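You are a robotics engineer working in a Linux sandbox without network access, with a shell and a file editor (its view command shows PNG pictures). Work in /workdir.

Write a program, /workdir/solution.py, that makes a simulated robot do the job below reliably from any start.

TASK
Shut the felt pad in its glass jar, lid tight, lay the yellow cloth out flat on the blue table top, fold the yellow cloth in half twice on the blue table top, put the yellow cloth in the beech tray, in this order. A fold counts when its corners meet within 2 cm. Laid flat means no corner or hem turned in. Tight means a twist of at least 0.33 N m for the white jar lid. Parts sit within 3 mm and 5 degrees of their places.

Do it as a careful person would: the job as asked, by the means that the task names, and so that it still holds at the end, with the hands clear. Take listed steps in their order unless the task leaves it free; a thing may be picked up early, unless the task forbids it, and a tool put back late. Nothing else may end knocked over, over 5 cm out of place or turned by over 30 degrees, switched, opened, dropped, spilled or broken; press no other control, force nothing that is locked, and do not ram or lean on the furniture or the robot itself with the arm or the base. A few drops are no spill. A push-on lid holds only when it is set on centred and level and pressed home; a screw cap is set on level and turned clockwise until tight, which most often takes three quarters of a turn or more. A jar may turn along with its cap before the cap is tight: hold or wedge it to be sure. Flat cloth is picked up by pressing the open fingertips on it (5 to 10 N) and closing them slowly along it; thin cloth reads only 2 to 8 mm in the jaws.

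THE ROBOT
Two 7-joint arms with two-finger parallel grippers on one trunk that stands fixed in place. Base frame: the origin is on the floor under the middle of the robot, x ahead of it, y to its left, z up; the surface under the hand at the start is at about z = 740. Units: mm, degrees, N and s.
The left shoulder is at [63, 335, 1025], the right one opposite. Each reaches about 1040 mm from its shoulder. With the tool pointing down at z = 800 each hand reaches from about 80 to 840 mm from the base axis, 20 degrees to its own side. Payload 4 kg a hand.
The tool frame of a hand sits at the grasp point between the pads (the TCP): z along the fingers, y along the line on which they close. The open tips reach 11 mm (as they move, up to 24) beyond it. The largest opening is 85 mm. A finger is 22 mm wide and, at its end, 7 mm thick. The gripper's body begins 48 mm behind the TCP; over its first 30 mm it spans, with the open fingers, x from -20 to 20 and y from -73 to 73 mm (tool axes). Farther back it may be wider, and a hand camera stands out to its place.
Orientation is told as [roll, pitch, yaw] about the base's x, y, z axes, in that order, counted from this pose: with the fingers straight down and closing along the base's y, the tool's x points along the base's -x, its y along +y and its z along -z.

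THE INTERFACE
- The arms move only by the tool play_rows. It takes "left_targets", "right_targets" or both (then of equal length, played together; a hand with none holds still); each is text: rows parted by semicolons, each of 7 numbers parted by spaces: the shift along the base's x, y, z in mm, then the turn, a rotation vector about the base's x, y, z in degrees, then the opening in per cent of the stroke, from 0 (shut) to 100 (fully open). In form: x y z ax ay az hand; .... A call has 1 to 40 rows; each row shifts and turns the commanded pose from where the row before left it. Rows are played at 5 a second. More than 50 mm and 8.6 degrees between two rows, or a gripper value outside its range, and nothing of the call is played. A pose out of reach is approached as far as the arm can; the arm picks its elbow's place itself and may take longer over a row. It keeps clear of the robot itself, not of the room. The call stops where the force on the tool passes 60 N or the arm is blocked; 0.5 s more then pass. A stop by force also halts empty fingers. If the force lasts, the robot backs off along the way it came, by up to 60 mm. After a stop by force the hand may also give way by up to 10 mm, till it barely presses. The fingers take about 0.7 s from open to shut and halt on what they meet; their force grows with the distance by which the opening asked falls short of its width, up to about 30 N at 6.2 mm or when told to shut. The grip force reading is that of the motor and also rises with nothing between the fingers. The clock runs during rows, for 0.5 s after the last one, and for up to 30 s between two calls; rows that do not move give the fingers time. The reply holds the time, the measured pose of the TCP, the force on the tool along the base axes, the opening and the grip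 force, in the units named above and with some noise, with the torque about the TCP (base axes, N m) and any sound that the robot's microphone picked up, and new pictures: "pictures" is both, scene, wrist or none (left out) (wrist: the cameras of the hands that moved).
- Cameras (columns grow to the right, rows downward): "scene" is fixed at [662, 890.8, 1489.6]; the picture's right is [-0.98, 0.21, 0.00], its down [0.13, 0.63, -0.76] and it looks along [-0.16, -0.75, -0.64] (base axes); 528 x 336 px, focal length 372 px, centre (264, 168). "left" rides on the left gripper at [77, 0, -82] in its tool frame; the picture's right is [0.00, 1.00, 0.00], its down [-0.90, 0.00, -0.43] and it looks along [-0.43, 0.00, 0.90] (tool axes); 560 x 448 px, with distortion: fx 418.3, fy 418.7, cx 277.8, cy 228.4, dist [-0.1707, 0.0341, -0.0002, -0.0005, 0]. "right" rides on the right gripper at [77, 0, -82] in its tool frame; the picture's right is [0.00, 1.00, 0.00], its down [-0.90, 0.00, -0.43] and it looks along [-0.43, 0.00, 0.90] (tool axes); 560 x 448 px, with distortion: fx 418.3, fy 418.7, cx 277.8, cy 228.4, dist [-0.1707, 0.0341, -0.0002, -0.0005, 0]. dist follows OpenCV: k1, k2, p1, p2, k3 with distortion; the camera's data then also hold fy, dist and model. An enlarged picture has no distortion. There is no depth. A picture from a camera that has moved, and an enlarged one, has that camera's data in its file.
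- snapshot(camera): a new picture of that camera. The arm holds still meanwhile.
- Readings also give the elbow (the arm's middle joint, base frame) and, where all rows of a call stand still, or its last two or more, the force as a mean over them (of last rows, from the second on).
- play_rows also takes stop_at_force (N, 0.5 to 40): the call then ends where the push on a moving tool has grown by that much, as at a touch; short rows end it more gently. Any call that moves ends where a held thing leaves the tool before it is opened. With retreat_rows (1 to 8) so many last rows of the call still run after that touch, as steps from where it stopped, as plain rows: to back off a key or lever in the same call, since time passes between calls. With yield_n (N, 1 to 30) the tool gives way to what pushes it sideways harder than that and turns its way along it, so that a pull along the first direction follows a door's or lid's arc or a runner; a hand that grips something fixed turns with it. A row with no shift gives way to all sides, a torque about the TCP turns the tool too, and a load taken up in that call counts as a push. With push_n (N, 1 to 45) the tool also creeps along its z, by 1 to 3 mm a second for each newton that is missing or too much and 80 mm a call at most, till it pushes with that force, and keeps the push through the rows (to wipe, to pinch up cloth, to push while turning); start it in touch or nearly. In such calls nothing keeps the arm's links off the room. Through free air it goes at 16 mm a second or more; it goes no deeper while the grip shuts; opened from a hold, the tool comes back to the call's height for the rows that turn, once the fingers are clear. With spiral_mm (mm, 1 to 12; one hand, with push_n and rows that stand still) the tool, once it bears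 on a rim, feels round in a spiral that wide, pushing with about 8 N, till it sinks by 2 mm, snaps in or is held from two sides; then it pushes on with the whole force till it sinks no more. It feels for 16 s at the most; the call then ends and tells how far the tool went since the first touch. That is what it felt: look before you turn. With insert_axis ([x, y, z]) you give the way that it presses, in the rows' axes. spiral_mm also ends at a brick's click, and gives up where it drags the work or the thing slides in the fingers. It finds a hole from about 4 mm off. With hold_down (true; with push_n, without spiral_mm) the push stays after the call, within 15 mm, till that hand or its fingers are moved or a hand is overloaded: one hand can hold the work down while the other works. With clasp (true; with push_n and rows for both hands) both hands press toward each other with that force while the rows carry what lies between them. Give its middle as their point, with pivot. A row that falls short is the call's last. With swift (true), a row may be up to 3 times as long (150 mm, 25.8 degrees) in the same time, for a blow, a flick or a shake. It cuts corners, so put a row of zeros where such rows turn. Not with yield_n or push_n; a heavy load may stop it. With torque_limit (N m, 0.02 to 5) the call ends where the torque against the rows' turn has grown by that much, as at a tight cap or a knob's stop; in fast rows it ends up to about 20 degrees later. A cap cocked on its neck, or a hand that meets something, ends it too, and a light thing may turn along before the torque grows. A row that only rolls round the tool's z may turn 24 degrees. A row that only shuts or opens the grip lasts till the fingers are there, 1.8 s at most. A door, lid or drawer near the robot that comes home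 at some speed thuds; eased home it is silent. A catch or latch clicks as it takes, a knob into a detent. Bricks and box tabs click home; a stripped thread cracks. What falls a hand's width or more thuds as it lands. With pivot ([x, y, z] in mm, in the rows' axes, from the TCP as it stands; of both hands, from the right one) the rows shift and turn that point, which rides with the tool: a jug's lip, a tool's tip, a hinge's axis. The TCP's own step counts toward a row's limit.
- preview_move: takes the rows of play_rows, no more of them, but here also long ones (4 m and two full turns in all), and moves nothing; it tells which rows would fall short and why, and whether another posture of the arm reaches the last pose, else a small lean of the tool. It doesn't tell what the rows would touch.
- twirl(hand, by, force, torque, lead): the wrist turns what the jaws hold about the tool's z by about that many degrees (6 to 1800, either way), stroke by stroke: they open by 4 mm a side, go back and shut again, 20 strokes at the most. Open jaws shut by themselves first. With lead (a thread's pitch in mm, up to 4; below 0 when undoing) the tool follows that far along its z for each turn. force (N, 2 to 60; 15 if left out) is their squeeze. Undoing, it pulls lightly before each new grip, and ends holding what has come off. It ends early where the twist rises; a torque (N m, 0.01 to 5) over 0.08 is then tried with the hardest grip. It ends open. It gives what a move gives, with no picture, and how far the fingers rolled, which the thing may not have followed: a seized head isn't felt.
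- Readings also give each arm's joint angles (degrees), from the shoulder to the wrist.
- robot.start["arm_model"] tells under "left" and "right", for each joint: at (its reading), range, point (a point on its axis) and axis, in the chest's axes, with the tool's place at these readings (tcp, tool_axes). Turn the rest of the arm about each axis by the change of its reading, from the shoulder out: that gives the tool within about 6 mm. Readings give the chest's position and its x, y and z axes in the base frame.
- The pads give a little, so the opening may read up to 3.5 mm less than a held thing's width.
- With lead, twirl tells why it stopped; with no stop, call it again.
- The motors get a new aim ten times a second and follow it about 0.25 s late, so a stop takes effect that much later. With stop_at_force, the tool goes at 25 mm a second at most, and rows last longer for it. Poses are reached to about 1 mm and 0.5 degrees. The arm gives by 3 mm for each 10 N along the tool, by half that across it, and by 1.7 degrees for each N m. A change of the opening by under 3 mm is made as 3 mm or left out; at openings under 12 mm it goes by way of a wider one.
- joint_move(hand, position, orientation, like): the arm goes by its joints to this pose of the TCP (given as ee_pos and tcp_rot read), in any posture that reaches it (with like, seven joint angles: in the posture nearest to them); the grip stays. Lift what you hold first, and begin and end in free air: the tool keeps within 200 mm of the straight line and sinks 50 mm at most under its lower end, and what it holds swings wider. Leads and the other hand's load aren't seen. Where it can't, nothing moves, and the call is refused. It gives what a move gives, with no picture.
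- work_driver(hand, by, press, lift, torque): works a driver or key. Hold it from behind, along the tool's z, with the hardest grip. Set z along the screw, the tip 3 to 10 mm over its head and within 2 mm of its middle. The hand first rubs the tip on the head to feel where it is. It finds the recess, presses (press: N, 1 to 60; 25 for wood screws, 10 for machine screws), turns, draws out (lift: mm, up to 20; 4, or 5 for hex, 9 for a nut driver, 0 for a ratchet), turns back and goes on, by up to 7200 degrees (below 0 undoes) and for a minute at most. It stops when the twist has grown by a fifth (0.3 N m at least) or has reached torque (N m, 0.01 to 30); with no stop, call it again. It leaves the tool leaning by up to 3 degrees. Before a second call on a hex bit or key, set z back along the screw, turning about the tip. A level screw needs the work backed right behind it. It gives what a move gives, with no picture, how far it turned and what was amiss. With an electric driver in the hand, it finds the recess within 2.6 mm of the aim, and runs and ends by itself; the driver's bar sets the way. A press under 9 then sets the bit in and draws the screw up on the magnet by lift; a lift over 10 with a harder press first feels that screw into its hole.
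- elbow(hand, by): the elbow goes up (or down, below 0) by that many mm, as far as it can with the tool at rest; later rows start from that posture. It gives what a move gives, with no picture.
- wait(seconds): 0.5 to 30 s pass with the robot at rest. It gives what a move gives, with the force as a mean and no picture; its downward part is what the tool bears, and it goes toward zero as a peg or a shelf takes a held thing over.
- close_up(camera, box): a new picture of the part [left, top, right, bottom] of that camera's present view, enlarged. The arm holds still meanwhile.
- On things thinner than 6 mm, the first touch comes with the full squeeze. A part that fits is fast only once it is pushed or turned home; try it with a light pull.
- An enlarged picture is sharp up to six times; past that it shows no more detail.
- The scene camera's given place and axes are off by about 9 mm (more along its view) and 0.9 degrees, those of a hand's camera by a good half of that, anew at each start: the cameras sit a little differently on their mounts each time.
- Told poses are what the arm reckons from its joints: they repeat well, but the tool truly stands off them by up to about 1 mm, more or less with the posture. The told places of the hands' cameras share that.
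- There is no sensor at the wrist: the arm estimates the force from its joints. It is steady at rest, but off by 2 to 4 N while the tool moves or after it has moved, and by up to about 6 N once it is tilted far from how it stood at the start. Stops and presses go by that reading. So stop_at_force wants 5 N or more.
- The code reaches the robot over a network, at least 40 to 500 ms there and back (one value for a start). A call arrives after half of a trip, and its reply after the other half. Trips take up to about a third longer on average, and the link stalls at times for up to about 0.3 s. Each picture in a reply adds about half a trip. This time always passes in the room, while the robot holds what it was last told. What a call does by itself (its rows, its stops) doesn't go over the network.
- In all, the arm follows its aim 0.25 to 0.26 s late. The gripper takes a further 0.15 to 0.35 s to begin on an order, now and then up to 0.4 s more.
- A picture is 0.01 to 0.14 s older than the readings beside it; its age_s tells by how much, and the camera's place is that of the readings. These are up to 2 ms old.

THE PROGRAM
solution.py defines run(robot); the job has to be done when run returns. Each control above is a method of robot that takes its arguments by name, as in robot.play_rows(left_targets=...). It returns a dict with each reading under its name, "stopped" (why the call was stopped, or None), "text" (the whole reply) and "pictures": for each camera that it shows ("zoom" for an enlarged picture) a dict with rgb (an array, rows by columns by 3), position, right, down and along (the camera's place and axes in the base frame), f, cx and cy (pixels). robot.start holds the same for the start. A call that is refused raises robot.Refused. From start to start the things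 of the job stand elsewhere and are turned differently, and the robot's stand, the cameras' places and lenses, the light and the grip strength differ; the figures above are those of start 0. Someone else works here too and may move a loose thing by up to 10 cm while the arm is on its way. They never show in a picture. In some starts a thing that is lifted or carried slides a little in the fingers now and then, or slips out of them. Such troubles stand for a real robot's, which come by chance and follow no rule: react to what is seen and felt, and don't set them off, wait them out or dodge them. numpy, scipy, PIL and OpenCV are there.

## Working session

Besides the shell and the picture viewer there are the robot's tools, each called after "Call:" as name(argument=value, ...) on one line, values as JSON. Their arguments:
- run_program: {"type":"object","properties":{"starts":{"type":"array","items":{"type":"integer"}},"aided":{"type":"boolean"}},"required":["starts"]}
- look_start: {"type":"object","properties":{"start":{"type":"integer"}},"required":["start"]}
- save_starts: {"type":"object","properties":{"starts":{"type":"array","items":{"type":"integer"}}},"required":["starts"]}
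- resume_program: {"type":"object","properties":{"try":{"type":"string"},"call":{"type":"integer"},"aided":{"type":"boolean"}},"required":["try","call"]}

Start 0 reads:
clock: 0.0
left_ee_pos: [494.1, 385.7, 1100.7]
left_tcp_rot: [0.0, 0.0, 0.0]
left_contact_force: [0.0, 0.0, 0.0]
left_moment: [0.0, 0.0, 0.0]
left_finger_gap: 85.1
left_grasp_force: 0.0
left_joint angles: [32.1, 23.9, 62.4, 77.4, -21.0, 91.0, -152.2]
left_elbow: [212.9, 244.0, 1407.0]
right_ee_pos: [521.8, -150.4, 1030.9]
right_tcp_rot: [0.1, 0.0, 0.1]
right_contact_force: [0.0, 0.0, 0.0]
right_moment: [0.0, 0.0, 0.0]
right_finger_gap: 85.1
right_grasp_force: 0.0
right_joint angles: [-1.8, 31.7, -40.3, 73.8, 20.0, 81.4, 143.0]
right_elbow: [278.0, -344.0, 1384.9]
chest position: [-0.1, -0.1, 1024.8]
chest axes: [[1.0, 0.0004, 0.0], [-0.0004, 1.0, 0.0], [0.0, 0.0, 1.0]]
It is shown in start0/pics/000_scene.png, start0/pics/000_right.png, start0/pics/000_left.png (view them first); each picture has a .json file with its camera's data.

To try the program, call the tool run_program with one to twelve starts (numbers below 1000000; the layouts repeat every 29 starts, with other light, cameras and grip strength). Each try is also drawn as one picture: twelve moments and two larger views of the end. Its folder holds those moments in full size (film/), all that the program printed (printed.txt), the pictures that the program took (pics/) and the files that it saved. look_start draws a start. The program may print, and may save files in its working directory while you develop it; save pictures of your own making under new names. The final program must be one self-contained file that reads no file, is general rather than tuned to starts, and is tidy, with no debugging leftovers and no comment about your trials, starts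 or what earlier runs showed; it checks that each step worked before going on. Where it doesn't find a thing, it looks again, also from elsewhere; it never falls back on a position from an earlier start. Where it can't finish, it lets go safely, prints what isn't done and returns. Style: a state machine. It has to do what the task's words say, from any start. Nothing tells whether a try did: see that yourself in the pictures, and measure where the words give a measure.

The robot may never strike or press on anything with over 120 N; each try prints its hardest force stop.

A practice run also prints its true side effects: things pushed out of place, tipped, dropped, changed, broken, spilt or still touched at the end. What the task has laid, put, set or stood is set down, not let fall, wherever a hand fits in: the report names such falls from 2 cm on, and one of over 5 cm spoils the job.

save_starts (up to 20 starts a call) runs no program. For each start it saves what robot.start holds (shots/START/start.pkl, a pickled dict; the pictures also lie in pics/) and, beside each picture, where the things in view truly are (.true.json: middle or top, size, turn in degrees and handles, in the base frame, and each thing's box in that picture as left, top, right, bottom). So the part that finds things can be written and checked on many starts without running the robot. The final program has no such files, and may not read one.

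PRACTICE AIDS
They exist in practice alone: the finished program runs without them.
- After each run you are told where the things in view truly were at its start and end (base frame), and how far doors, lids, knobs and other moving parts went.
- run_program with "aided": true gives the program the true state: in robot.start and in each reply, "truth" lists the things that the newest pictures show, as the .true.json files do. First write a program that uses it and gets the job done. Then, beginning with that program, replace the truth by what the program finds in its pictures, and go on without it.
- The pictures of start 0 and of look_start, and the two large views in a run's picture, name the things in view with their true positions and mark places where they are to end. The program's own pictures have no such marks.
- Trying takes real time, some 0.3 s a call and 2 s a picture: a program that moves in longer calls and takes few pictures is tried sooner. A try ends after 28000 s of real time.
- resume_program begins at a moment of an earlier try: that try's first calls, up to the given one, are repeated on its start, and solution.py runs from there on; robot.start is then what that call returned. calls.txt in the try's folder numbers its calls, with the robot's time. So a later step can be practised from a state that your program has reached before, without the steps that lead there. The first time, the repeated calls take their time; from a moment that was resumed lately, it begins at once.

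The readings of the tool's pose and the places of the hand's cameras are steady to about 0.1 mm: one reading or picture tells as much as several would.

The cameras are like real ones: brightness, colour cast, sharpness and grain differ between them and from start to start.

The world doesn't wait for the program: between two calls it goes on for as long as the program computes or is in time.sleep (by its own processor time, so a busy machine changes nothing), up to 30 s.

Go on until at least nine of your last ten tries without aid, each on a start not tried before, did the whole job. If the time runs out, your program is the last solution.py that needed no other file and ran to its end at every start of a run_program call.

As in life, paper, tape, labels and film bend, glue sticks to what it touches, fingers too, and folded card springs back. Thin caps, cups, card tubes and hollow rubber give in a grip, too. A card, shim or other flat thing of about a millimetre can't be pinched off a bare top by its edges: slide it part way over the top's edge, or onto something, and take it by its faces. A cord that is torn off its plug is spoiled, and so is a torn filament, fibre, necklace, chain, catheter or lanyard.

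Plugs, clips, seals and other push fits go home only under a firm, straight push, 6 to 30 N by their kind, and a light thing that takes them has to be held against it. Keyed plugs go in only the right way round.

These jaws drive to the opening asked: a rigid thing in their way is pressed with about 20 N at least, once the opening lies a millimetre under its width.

```bash
cd /workdir; ls -laR . | head -50; cat start0/pics/*.json; nproc; free -g; python3 -c "import cv2, scipy, numpy; print(cv2.__version__, scipy.__version__, numpy.__version__)"; pip list 2>/dev/null
```

```text
.:
total 16
drwxr-xr-x  4 agent agent 4096 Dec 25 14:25 .
drwxr-xr-x 22 root  root  4096 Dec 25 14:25 ..
drwxr-xr-x  2 agent agent 4096 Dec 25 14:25 pics
drwxr-xr-x  3 agent agent 4096 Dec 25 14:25 start0

./pics:
total 8
drwxr-xr-x 2 agent agent 4096 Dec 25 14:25 .
drwxr-xr-x 4 agent agent 4096 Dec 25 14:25 ..

./start0:
total 12
drwxr-xr-x 3 agent agent 4096 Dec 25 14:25 .
drwxr-xr-x 4 agent agent 4096 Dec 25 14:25 ..
drwxr-xr-x 2 agent agent 4096 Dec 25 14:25 pics

./start0/pics:
total 980
drwxr-xr-x 2 agent agent   4096 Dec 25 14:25 .
drwxr-xr-x 3 agent agent   4096 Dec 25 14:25 ..
-rw-r--r-- 1 agent agent    269 Jan  1  1970 000_left.json
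-rw-r--r-- 1 agent agent 347813 Jan  1  1970 000_left.png
-rw-r--r-- 1 agent agent    274 Jan  1  1970 000_right.json
-rw-r--r-- 1 agent agent 370474 Jan  1  1970 000_right.png
-rw-r--r-- 1 agent agent    196 Jan  1  1970 000_scene.json
-rw-r--r-- 1 agent agent 261370 Jan  1  1970 000_scene.png
{"position": [416.8, 385.6, 1182.4], "right": [0.0001, 1.0, 0.0008], "down": [0.9028, -0.0003, 0.43], "along": [0.43, 0.0007, -0.9028], "f": 418.3, "cx": 277.8, "cy": 228.4, "fy": 418.7, "dist": [-0.1707, 0.0341, -0.0002, -0.0005, 0], "model": "radial", "age_s": 0.105}{"position": [445.4, -150.5, 1112.6], "right": [-0.0013, 1.0, 0.0019], "down": [0.9028, 0.0004, 0.4301], "along": [0.4301, 0.0023, -0.9028], "f": 418.3, "cx": 277.8, "cy": 228.4, "fy": 418.7, "dist": [-0.1707, 0.0341, -0.0002, -0.0005, 0], "model": "radial", "age_s": 0.103}{"position": [662.0, 890.8, 1489.6], "right": [-0.9782, 0.2077, 0.0], "down": [0.1338, 0.6303, -0.7647], "along": [-0.1588, -0.7481, -0.6444], "f": 372.2, "cx": 264.0, "cy": 168.0, "age_s": 0.096}2
               total        used        free      shared  buff/cache   available
Mem:               3           0           3           0           0           3
Swap:              0           0           0
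4.12.0 1.16.1 2.3.5
```

View /workdir/start0/pics/000_scene.png

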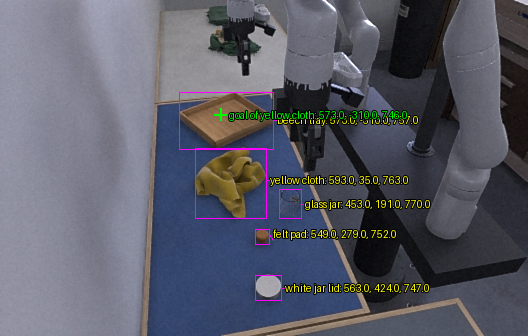

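View /workdir/start0/pics/000_right.png

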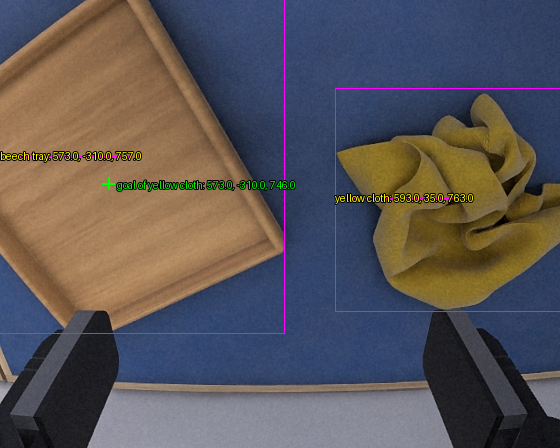

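View /workdir/start0/pics/000_left.png

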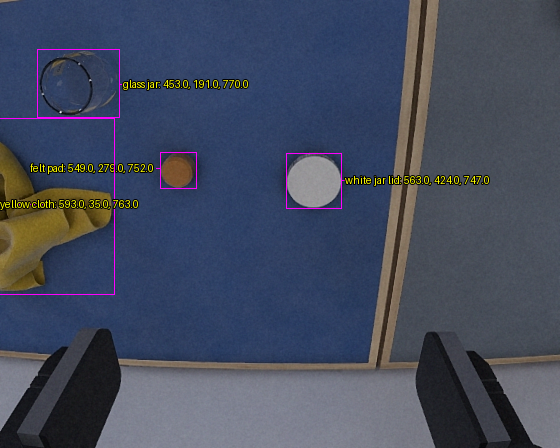

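Call:
save_starts(starts=[0,1,2,3,4,5,6,7,8,9,10,11,12,13,14,15,16,17,18,19])

```text
shots/0: start.pkl, pics/000_scene.true.json, pics/000_right.true.json, pics/000_left.true.json
shots/1: start.pkl, pics/000_scene.true.json, pics/000_right.true.json, pics/000_left.true.json
shots/2: start.pkl, pics/000_scene.true.json, pics/000_right.true.json, pics/000_left.true.json
shots/3: start.pkl, pics/000_scene.true.json, pics/000_right.true.json, pics/000_left.true.json
shots/4: start.pkl, pics/000_scene.true.json, pics/000_right.true.json, pics/000_left.true.json
shots/5: start.pkl, pics/000_scene.true.json, pics/000_right.true.json, pics/000_left.true.json
shots/6: start.pkl, pics/000_scene.true.json, pics/000_right.true.json, pics/000_left.true.json
shots/7: start.pkl, pics/000_scene.true.json, pics/000_right.true.json, pics/000_left.true.json
shots/8: start.pkl, pics/000_scene.true.json, pics/000_right.true.json, pics/000_left.true.json
shots/9: start.pkl, pics/000_scene.true.json, pics/000_right.true.json, pics/000_left.true.json
shots/10: start.pkl, pics/000_scene.true.json, pics/000_right.true.json, pics/000_left.true.json
shots/11: start.pkl, pics/000_scene.true.json, pics/000_right.true.json, pics/000_left.true.json
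shots/12: start.pkl, pics/000_scene.true.json, pics/000_right.true.json, pics/000_left.true.json
shots/13: start.pkl, pics/000_scene.true.json, pics/000_right.true.json, pics/000_left.true.json
shots/14: start.pkl, pics/000_scene.true.json, pics/000_right.true.json, pics/000_left.true.json
shots/15: start.pkl, pics/000_scene.true.json, pics/000_right.true.json, pics/000_left.true.json
shots/16: start.pkl, pics/000_scene.true.json, pics/000_right.true.json, pics/000_left.true.json
shots/17: start.pkl, pics/000_scene.true.json, pics/000_right.true.json, pics/000_left.true.json
shots/18: start.pkl, pics/000_scene.true.json, pics/000_right.true.json, pics/000_left.true.json
shots/19: start.pkl, pics/000_scene.true.json, pics/000_right.true.json, pics/000_left.true.json
```

Call:
save_starts(starts=[20,21,22,23,24,25,26,27,28,29,30,31,32,33,34,35,36,37,38,39])

```text
shots/20: start.pkl, pics/000_scene.true.json, pics/000_right.true.json, pics/000_left.true.json
shots/21: start.pkl, pics/000_scene.true.json, pics/000_right.true.json, pics/000_left.true.json
shots/22: start.pkl, pics/000_scene.true.json, pics/000_right.true.json, pics/000_left.true.json
shots/23: start.pkl, pics/000_scene.true.json, pics/000_right.true.json, pics/000_left.true.json
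shots/24: start.pkl, pics/000_scene.true.json, pics/000_right.true.json, pics/000_left.true.json
shots/25: start.pkl, pics/000_scene.true.json, pics/000_right.true.json, pics/000_left.true.json
shots/26: start.pkl, pics/000_scene.true.json, pics/000_right.true.json, pics/000_left.true.json
shots/27: start.pkl, pics/000_scene.true.json, pics/000_right.true.json, pics/000_left.true.json
shots/28: start.pkl, pics/000_scene.true.json, pics/000_right.true.json, pics/000_left.true.json
shots/29: start.pkl, pics/000_scene.true.json, pics/000_right.true.json, pics/000_left.true.json
shots/30: start.pkl, pics/000_scene.true.json, pics/000_right.true.json, pics/000_left.true.json
shots/31: start.pkl, pics/000_scene.true.json, pics/000_right.true.json, pics/000_left.true.json
shots/32: start.pkl, pics/000_scene.true.json, pics/000_right.true.json, pics/000_left.true.json
shots/33: start.pkl, pics/000_scene.true.json, pics/000_right.true.json, pics/000_left.true.json
shots/34: start.pkl, pics/000_scene.true.json, pics/000_right.true.json, pics/000_left.true.json
shots/35: start.pkl, pics/000_scene.true.json, pics/000_right.true.json, pics/000_left.true.json
shots/36: start.pkl, pics/000_scene.true.json, pics/000_right.true.json, pics/000_left.true.json
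shots/37: start.pkl, pics/000_scene.true.json, pics/000_right.true.json, pics/000_left.true.json
shots/38: start.pkl, pics/000_scene.true.json, pics/000_right.true.json, pics/000_left.true.json
shots/39: start.pkl, pics/000_scene.true.json, pics/000_right.true.json, pics/000_left.true.json
```

```bash
cd /workdir; mkdir -p tools out; cat > tools/tab.py <<'E'
import pickle, json, numpy as np, cv2
for s in range(40):
    d=pickle.load(open(f'shots/{s}/start.pkl','rb'))
    t=json.load(open(f'shots/{s}/pics/000_scene.true.json'))['things']
    o=f'{s:2d} '
    for x in t:
        n=x['name']
        if n=='cloth tray': continue
        o+=f"{n.split()[-1]} {[int(v) for v in x['centre']]} "
        if 'size' in x: o+=f"{[int(v) for v in x['size']]} "
        if n=='beech tray': o+=f"yaw {x['yaw']} z{x['foot_top_z'][0]}"
        if 'lies_open' in x: o+=f"open {x['lies_open']} top {x['top_z']} "
    print(o, d['left_ee_pos'], d['right_ee_pos'])
for k in range(0,30,10):
    ims=[]
    for s in range(k,k+10):
        d=pickle.load(open(f'shots/{s}/start.pkl','rb'))
        im=d['pictures']['scene']['rgb'].copy()
        cv2.putText(im,str(s),(5,25),0,0.9,(255,0,0),2)
        ims.append(im)
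    ims+= [np.zeros_like(ims[0])]*2
    M=np.vstack([np.hstack(ims[i:i+3]) for i in range(0,12,3)])
    cv2.imwrite(f'out/scenes{k}.png',M[...,::-1])
E
python3 tools/tab.py
```

```text
 0 jar [453, 191, 770] [58, 58, 60] pad [549, 279, 752] [34, 34, 24] lid [563, 424, 747] [59, 58, 14] cloth [593, 35, 763] open 0.27 top 806.0 tray [573, -310, 757] [250, 260, 35] yaw -62.0 z740.0 [494.1, 385.7, 1100.7] [521.8, -150.4, 1030.9]Traceback (most recent call last):
  File "/workdir/tools/tab.py", line 9, in <module>
    o+=f"{n.split()[-1]} {[int(v) for v in x['centre']]} "
                                           ~^^^^^^^^^^
KeyError: 'centre'
```

```bash
cd /workdir; cat shots/1/pics/000_scene.true.json; sed -i "s/if n=='cloth tray': continue/if 'centre' not in x: continue/" tools/tab.py; python3 tools/tab.py
```

```text
{"time_s": 0.0, "things": [{"name": "glass jar", "centre": [484.0, 370.0, 770.0], "size": [58.0, 58.0, 60.0], "yaw": 10.0, "tilt": 0, "foot_top_z": [740.0, 800.0], "box": [257, 66, 269, 83]}, {"name": "felt pad", "centre": [564.0, 238.0, 752.0], "size": [34.0, 34.0, 24.0], "yaw": -35.0, "tilt": 0, "foot_top_z": [740.0, 764.0], "box": [272, 94, 280, 102]}, {"name": "white jar lid", "centre": [613.0, 140.0, 747.0], "size": [59.0, 58.0, 14.0], "yaw": 20.0, "tilt": 0, "foot_top_z": [740.0, 754.0], "box": [278, 109, 292, 121]}, {"name": "yellow cloth", "centre": [601.0, -11.0, 762.0], "corners": [[532.0, 46.0, 754.0], [535.0, -122.0, 741.0], [732.0, -40.0, 753.0], [672.0, 116.0, 741.0]], "top_z": 810.0, "own_corners": [[583.0, 0.0, 741.0], [535.0, -122.0, 741.0], [710.0, -72.0, 741.0], [640.0, 126.0, 741.0]], "lies_open": 0.26, "box": [255, 119, 312, 162]}, {"name": "blue table top", "top": [650.0, -90.0, 740.0], "size": [1008.0, 470.0], "yaw": 90.0}, {"name":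 "cloth tray", "top": [565.0, -375.0, 746.0], "size": [234.0, 244.0], "yaw": -89.0}, {"name": "beech tray", "centre": [565.0, -375.0, 757.0], "size": [250.0, 260.0, 35.0], "yaw": -89.0, "tilt": 0, "foot_top_z": [740.0, 775.0], "box": [215, 183, 299, 261]}]} 0 jar [453, 191, 770] [58, 58, 60] pad [549, 279, 752] [34, 34, 24] lid [563, 424, 747] [59, 58, 14] cloth [593, 35, 763] open 0.27 top 806.0 tray [573, -310, 757] [250, 260, 35] yaw -62.0 z740.0 [494.1, 385.7, 1100.7] [521.8, -150.4, 1030.9]
 1 jar [484, 370, 770] [58, 58, 60] pad [564, 238, 752] [34, 34, 24] lid [613, 140, 747] [59, 58, 14] cloth [601, -11, 762] open 0.26 top 810.0 tray [565, -375, 757] [250, 260, 35] yaw -89.0 z740.0 [491.0, 232.0, 1009.8] [443.2, -122.1, 1067.9]
 2 jar [612, 187, 770] [58, 58, 60] pad [550, 278, 752] [34, 34, 24] lid [770, 248, 747] [59, 58, 14] cloth [717, 25, 761] open 0.25 top 802.0 tray [753, -402, 757] [250, 260, 35] yaw -69.0 z740.0 [508.5, 194.1, 1033.0] [485.2, -245.2, 1053.4]
 3 jar [612, 37, 770] [58, 58, 60] pad [754, 148, 752] [34, 34, 24] lid [623, 242, 747] [59, 58, 14] cloth [683, -120, 764] open 0.22 top 805.0  [446.6, 110.0, 1092.7] [465.5, -281.3, 1082.7]
 4 jar [828, -214, 770] [58, 58, 60] pad [524, -245, 752] [34, 34, 24] lid [583, -157, 747] [59, 58, 14] cloth [534, -504, 762] open 0.25 top 801.0 tray [343, -748, 757] [250, 260, 35] yaw -141.0 z740.0 [398.3, 419.0, 1095.0] [468.4, -488.5, 1043.0]
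 5 jar [706, 251, 770] [58, 58, 60] pad [463, 374, 752] [34, 34, 24] lid [563, 424, 747] [59, 58, 14] cloth [631, 142, 766] open 0.19 top 822.0 tray [596, -304, 757] [250, 260, 35] yaw -117.0 z740.0 [491.2, 324.6, 1015.9] [448.7, -99.7, 1095.5]
 6 jar [513, 202, 770] [58, 58, 60] pad [548, 94, 752] [34, 34, 24] lid [616, 199, 747] [59, 58, 14] cloth [709, -32, 762] open 0.26 top 809.0 tray [630, -443, 757] [250, 260, 35] yaw -77.0 z740.0 [420.2, 187.6, 1095.2] [492.5, -230.2, 1015.9]
 7 jar [381, 299, 770] [58, 58, 60] pad [298, 364, 752] [34, 34, 24] lid [493, 299, 747] [59, 58, 14] cloth [469, 27, 766] open 0.27 top 823.0 tray [421, -255, 757] [250, 260, 35] yaw -93.0 z740.0 [458.8, 292.1, 1050.2] [448.5, -98.8, 1057.7]
 8 jar [503, 168, 770] [58, 58, 60] pad [654, 223, 752] [34, 34, 24] lid [718, 323, 747] [59, 58, 14] cloth [637, -18, 764] open 0.23 top 808.0  [469.8, 272.2, 1041.5] [448.9, -97.2, 1104.5]
 9 jar [516, 445, 770] [58, 58, 60] pad [665, 145, 752] [34, 34, 24] lid [362, 306, 747] [59, 58, 14] cloth [572, 25, 762] open 0.27 top 809.0 tray [582, -290, 757] [250, 260, 35] yaw -109.0 z740.0 [454.6, 297.2, 1070.7] [374.7, -30.1, 1022.2]
10 jar [376, 822, 770] [58, 58, 60] pad [342, 448, 752] [34, 34, 24] lid [282, 733, 747] [59, 58, 14] cloth [511, 524, 763] open 0.26 top 815.0 divider [-125, 783, 769] [6, 139, 40]  [168.1, 662.3, 1058.2] [371.9, 58.9, 978.1]
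11 jar [520, -343, 770] [58, 58, 60] pad [613, -231, 752] [34, 34, 24] lid [638, -448, 747] [59, 58, 14] cloth [412, -560, 766] open 0.21 top 812.0 divider [712, 125, 769] [6, 139, 40] divider [733, 146, 769] [6, 139, 40] tray [186, -709, 757] [250, 260, 35] yaw -120.0 z740.0 [453.5, -74.4, 1025.8] [489.0, -571.7, 1038.8]
12 jar [572, 220, 770] [58, 58, 60] pad [762, 183, 752] [34, 34, 24] lid [748, 341, 747] [59, 58, 14] cloth [641, -7, 765] open 0.2 top 816.0  [486.9, 241.1, 1047.7] [436.9, -145.5, 1095.3]
13 jar [635, 163, 770] [58, 58, 60] pad [466, 315, 752] [34, 34, 24] lid [666, 364, 747] [59, 58, 14] cloth [668, -53, 764] open 0.22 top 803.0 divider [365, 592, 769] [6, 139, 40]  [466.5, 279.1, 1048.6] [438.8, -137.5, 1093.7]
14 jar [724, 261, 770] [58, 58, 60] pad [502, 148, 752] [34, 34, 24] lid [620, 305, 747] [59, 58, 14] cloth [693, 32, 761] open 0.26 top 804.0 tray [737, -285, 757] [250, 260, 35] yaw -83.0 z740.0 [470.6, 333.6, 1037.0] [522.6, -147.9, 1009.0]
15 jar [159, 629, 770] [58, 58, 60] pad [351, 616, 752] [34, 34, 24] lid [333, 722, 747] [59, 58, 14] cloth [565, 472, 767] open 0.19 top 817.0 divider [-90, 747, 769] [6, 139, 40] wedge [-47, 922, 752] [80, 42, 24] divider [-111, 769, 769] [6, 139, 40] divider [-132, 790, 769] [6, 139, 40] divider [-153, 811, 769] [6, 139, 40]  [207.8, 781.7, 1031.9] [373.9, 47.6, 1023.6]
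16 jar [309, 563, 770] [58, 58, 60] pad [183, 637, 752] [34, 34, 24] lid [256, 692, 747] [59, 58, 14] cloth [614, 486, 763] open 0.23 top 805.0  [323.3, 499.4, 1003.8] [371.0, 62.2, 1008.0]
17 jar [546, 285, 770] [58, 58, 60] pad [584, 205, 752] [34, 34, 24] lid [523, 412, 747] [59, 58, 14] cloth [585, 68, 762] open 0.22 top 826.0 tray [622, -207, 757] [250, 260, 35] yaw -78.0 z740.0 [460.8, 288.0, 1072.6] [440.1, -133.6, 1096.9]
18 jar [627, 198, 770] [58, 58, 60] pad [692, 379, 752] [34, 34, 24] lid [562, 338, 747] [59, 58, 14] cloth [664, -6, 765] open 0.28 top 807.0 tray [672, -291, 757] [250, 260, 35] yaw -56.0 z740.0 [495.5, 292.0, 1061.2] [438.6, -138.4, 1096.6]
19 jar [512, 301, 770] [58, 58, 60] pad [362, 278, 752] [34, 34, 24] lid [372, 354, 747] [59, 58, 14] cloth [468, 33, 762] open 0.21 top 803.0 tray [480, -266, 757] [250, 260, 35] yaw -74.0 z740.0 [504.6, 372.5, 1012.7] [447.4, -106.1, 1063.9]
20 jar [584, 212, 770] [58, 58, 60] pad [395, 94, 752] [34, 34, 24] lid [436, 321, 747] [59, 58, 14] cloth [572, 6, 762] open 0.22 top 802.0 tray [566, -330, 757] [250, 260, 35] yaw -93.0 z740.0 [491.1, 232.3, 1047.0] [447.8, -108.0, 1079.1]
21 jar [657, 199, 770] [58, 58, 60] pad [553, 244, 752] [34, 34, 24] lid [471, 296, 747] [59, 58, 14] cloth [478, -6, 764] open 0.21 top 803.0 tray [511, -319, 757] [250, 260, 35] yaw -99.0 z740.0 [473.4, 267.1, 1022.8] [431.7, -157.2, 1102.3]
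22 jar [807, -257, 770] [58, 58, 60] pad [638, -222, 752] [34, 34, 24] lid [573, -348, 747] [59, 58, 14] cloth [555, -550, 768] open 0.21 top 820.0 tray [400, -677, 757] [250, 260, 35] yaw -122.0 z740.0 [397.7, 419.2, 1107.6] [405.9, -509.1, 1107.5]
23 jar [528, 192, 770] [58, 58, 60] pad [667, 165, 752] [34, 34, 24] lid [649, 319, 747] [59, 58, 14] cloth [638, -52, 763] open 0.24 top 811.0 tray [623, -310, 757] [250, 260, 35] yaw -104.0 z740.0 [473.9, 266.0, 1009.4] [490.8, -233.7, 1052.8]
24 jar [384, 474, 770] [58, 58, 60] pad [416, 554, 752] [34, 34, 24] lid [304, 693, 747] [59, 58, 14] cloth [653, 476, 762] open 0.27 top 807.0  [446.6, 604.1, 1017.1] [372.3, 54.4, 977.8]
25 jar [502, 249, 770] [58, 58, 60] pad [769, 145, 752] [34, 34, 24] lid [513, 352, 747] [59, 58, 14] cloth [663, 54, 765] open 0.2 top 813.0 tray [613, -296, 757] [250, 260, 35] yaw -124.0 z740.0 [492.6, 229.7, 1028.4] [449.8, -100.1, 1090.8]
26 jar [567, 163, 770] [58, 58, 60] pad [640, 313, 752] [34, 34, 24] lid [479, 311, 747] [59, 58, 14] cloth [695, 1, 762] open 0.29 top 805.0 tray [679, -391, 757] [250, 260, 35] yaw -110.0 z740.0 [506.2, 197.6, 1024.8] [508.9, -190.4, 1035.3]
27 jar [655, 200, 770] [58, 58, 60] pad [620, 292, 752] [34, 34, 24] lid [491, 396, 747] [59, 58, 14] cloth [616, -37, 759] open 0.24 top 801.0 tray [626, -374, 757] [250, 260, 35] yaw -78.0 z740.0 [489.1, 236.1, 1026.6] [448.7, -99.5, 1058.0]
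28 jar [607, 236, 770] [58, 58, 60] pad [774, 293, 752] [34, 34, 24] lid [571, 346, 747] [59, 58, 14] cloth [735, 92, 762] open 0.24 top 807.0 tray [648, -279, 757] [250, 260, 35] yaw -94.0 z740.0 [477.0, 359.5, 1069.7] [439.4, -135.5, 1091.3]
29 jar [453, 191, 770] [58, 58, 60] pad [549, 279, 752] [34, 34, 24] lid [563, 423, 747] [59, 58, 14] cloth [593, 35, 763] open 0.27 top 806.0 tray [573, -310, 757] [250, 260, 35] yaw -62.0 z740.0 [516.7, 268.3, 1033.1] [445.8, -112.3, 1082.9]
30 jar [484, 370, 770] [58, 58, 60] pad [564, 238, 752] [34, 34, 24] lid [613, 140, 747] [59, 58, 14] cloth [601, -11, 762] open 0.26 top 810.0 tray [565, -375, 757] [250, 260, 35] yaw -89.0 z740.0 [406.2, 216.4, 1099.0] [528.0, -128.6, 1008.4]
31 jar [612, 187, 770] [58, 58, 60] pad [550, 278, 752] [34, 34, 24] lid [770, 248, 747] [59, 58, 14] cloth [717, 25, 761] open 0.25 top 802.0 tray [753, -402, 757] [250, 260, 35] yaw -69.0 z740.0 [479.4, 256.6, 1067.6] [522.1, -151.9, 1010.7]
32 jar [612, 37, 770] [58, 58, 60] pad [754, 148, 752] [34, 34, 24] lid [623, 242, 747] [59, 58, 14] cloth [683, -120, 764] open 0.22 top 805.0  [447.9, 103.3, 1083.5] [490.6, -234.7, 1057.6]
33 jar [828, -214, 770] [58, 58, 60] pad [524, -245, 752] [34, 34, 24] lid [583, -158, 747] [59, 58, 14] cloth [534, -504, 762] open 0.25 top 801.0 tray [343, -748, 757] [250, 260, 35] yaw -141.0 z740.0divider [825, 238, 769] [6, 139, 40] divider [846, 259, 769] [6, 139, 40]  [519.2, 450.0, 1006.0] [491.6, -595.8, 1048.5]
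34 jar [706, 252, 770] [58, 58, 60] pad [463, 374, 752] [34, 34, 24] lid [563, 424, 747] [59, 58, 14] cloth [631, 142, 766] open 0.19 top 822.0 tray [596, -304, 757] [250, 260, 35] yaw -117.0 z740.0 [482.1, 401.0, 1096.8] [450.3, -92.1, 1044.6]
35 jar [513, 202, 770] [58, 58, 60] pad [548, 94, 752] [34, 34, 24] lid [616, 200, 747] [59, 58, 14] cloth [709, -32, 762] open 0.26 top 809.0 tray [630, -442, 757] [250, 260, 35] yaw -77.0 z740.0 [496.2, 220.9, 1057.9] [466.6, -277.9, 1033.3]
36 jar [381, 299, 770] [58, 58, 60] pad [298, 364, 752] [34, 34, 24] lid [493, 299, 747] [59, 58, 14] cloth [469, 27, 766] open 0.27 top 823.0 tray [421, -255, 757] [250, 260, 35] yaw -93.0 z740.0 [441.2, 317.4, 1083.9] [452.1, -83.5, 1029.9]
37 jar [503, 168, 770] [58, 58, 60] pad [654, 223, 752] [34, 34, 24] lid [718, 323, 747] [59, 58, 14] cloth [637, -18, 764] open 0.23 top 808.0 tray [702, -265, 757] [250, 260, 35] yaw -65.0 z740.0 [450.9, 302.3, 1080.8] [508.2, -193.0, 1026.8]
38 jar [516, 445, 770] [58, 58, 60] pad [665, 145, 752] [34, 34, 24] lid [362, 306, 747] [59, 58, 14] cloth [572, 25, 762] open 0.27 top 809.0  [457.9, 292.9, 1079.1] [375.0, -28.5, 1054.2]
39 jar [376, 822, 770] [58, 58, 60] pad [342, 448, 752] [34, 34, 24] lid [282, 733, 747] [59, 58, 14] cloth [511, 524, 763] open 0.26 top 815.0  [407.8, 587.4, 1072.8] [376.2, 6.5, 1043.4]
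```

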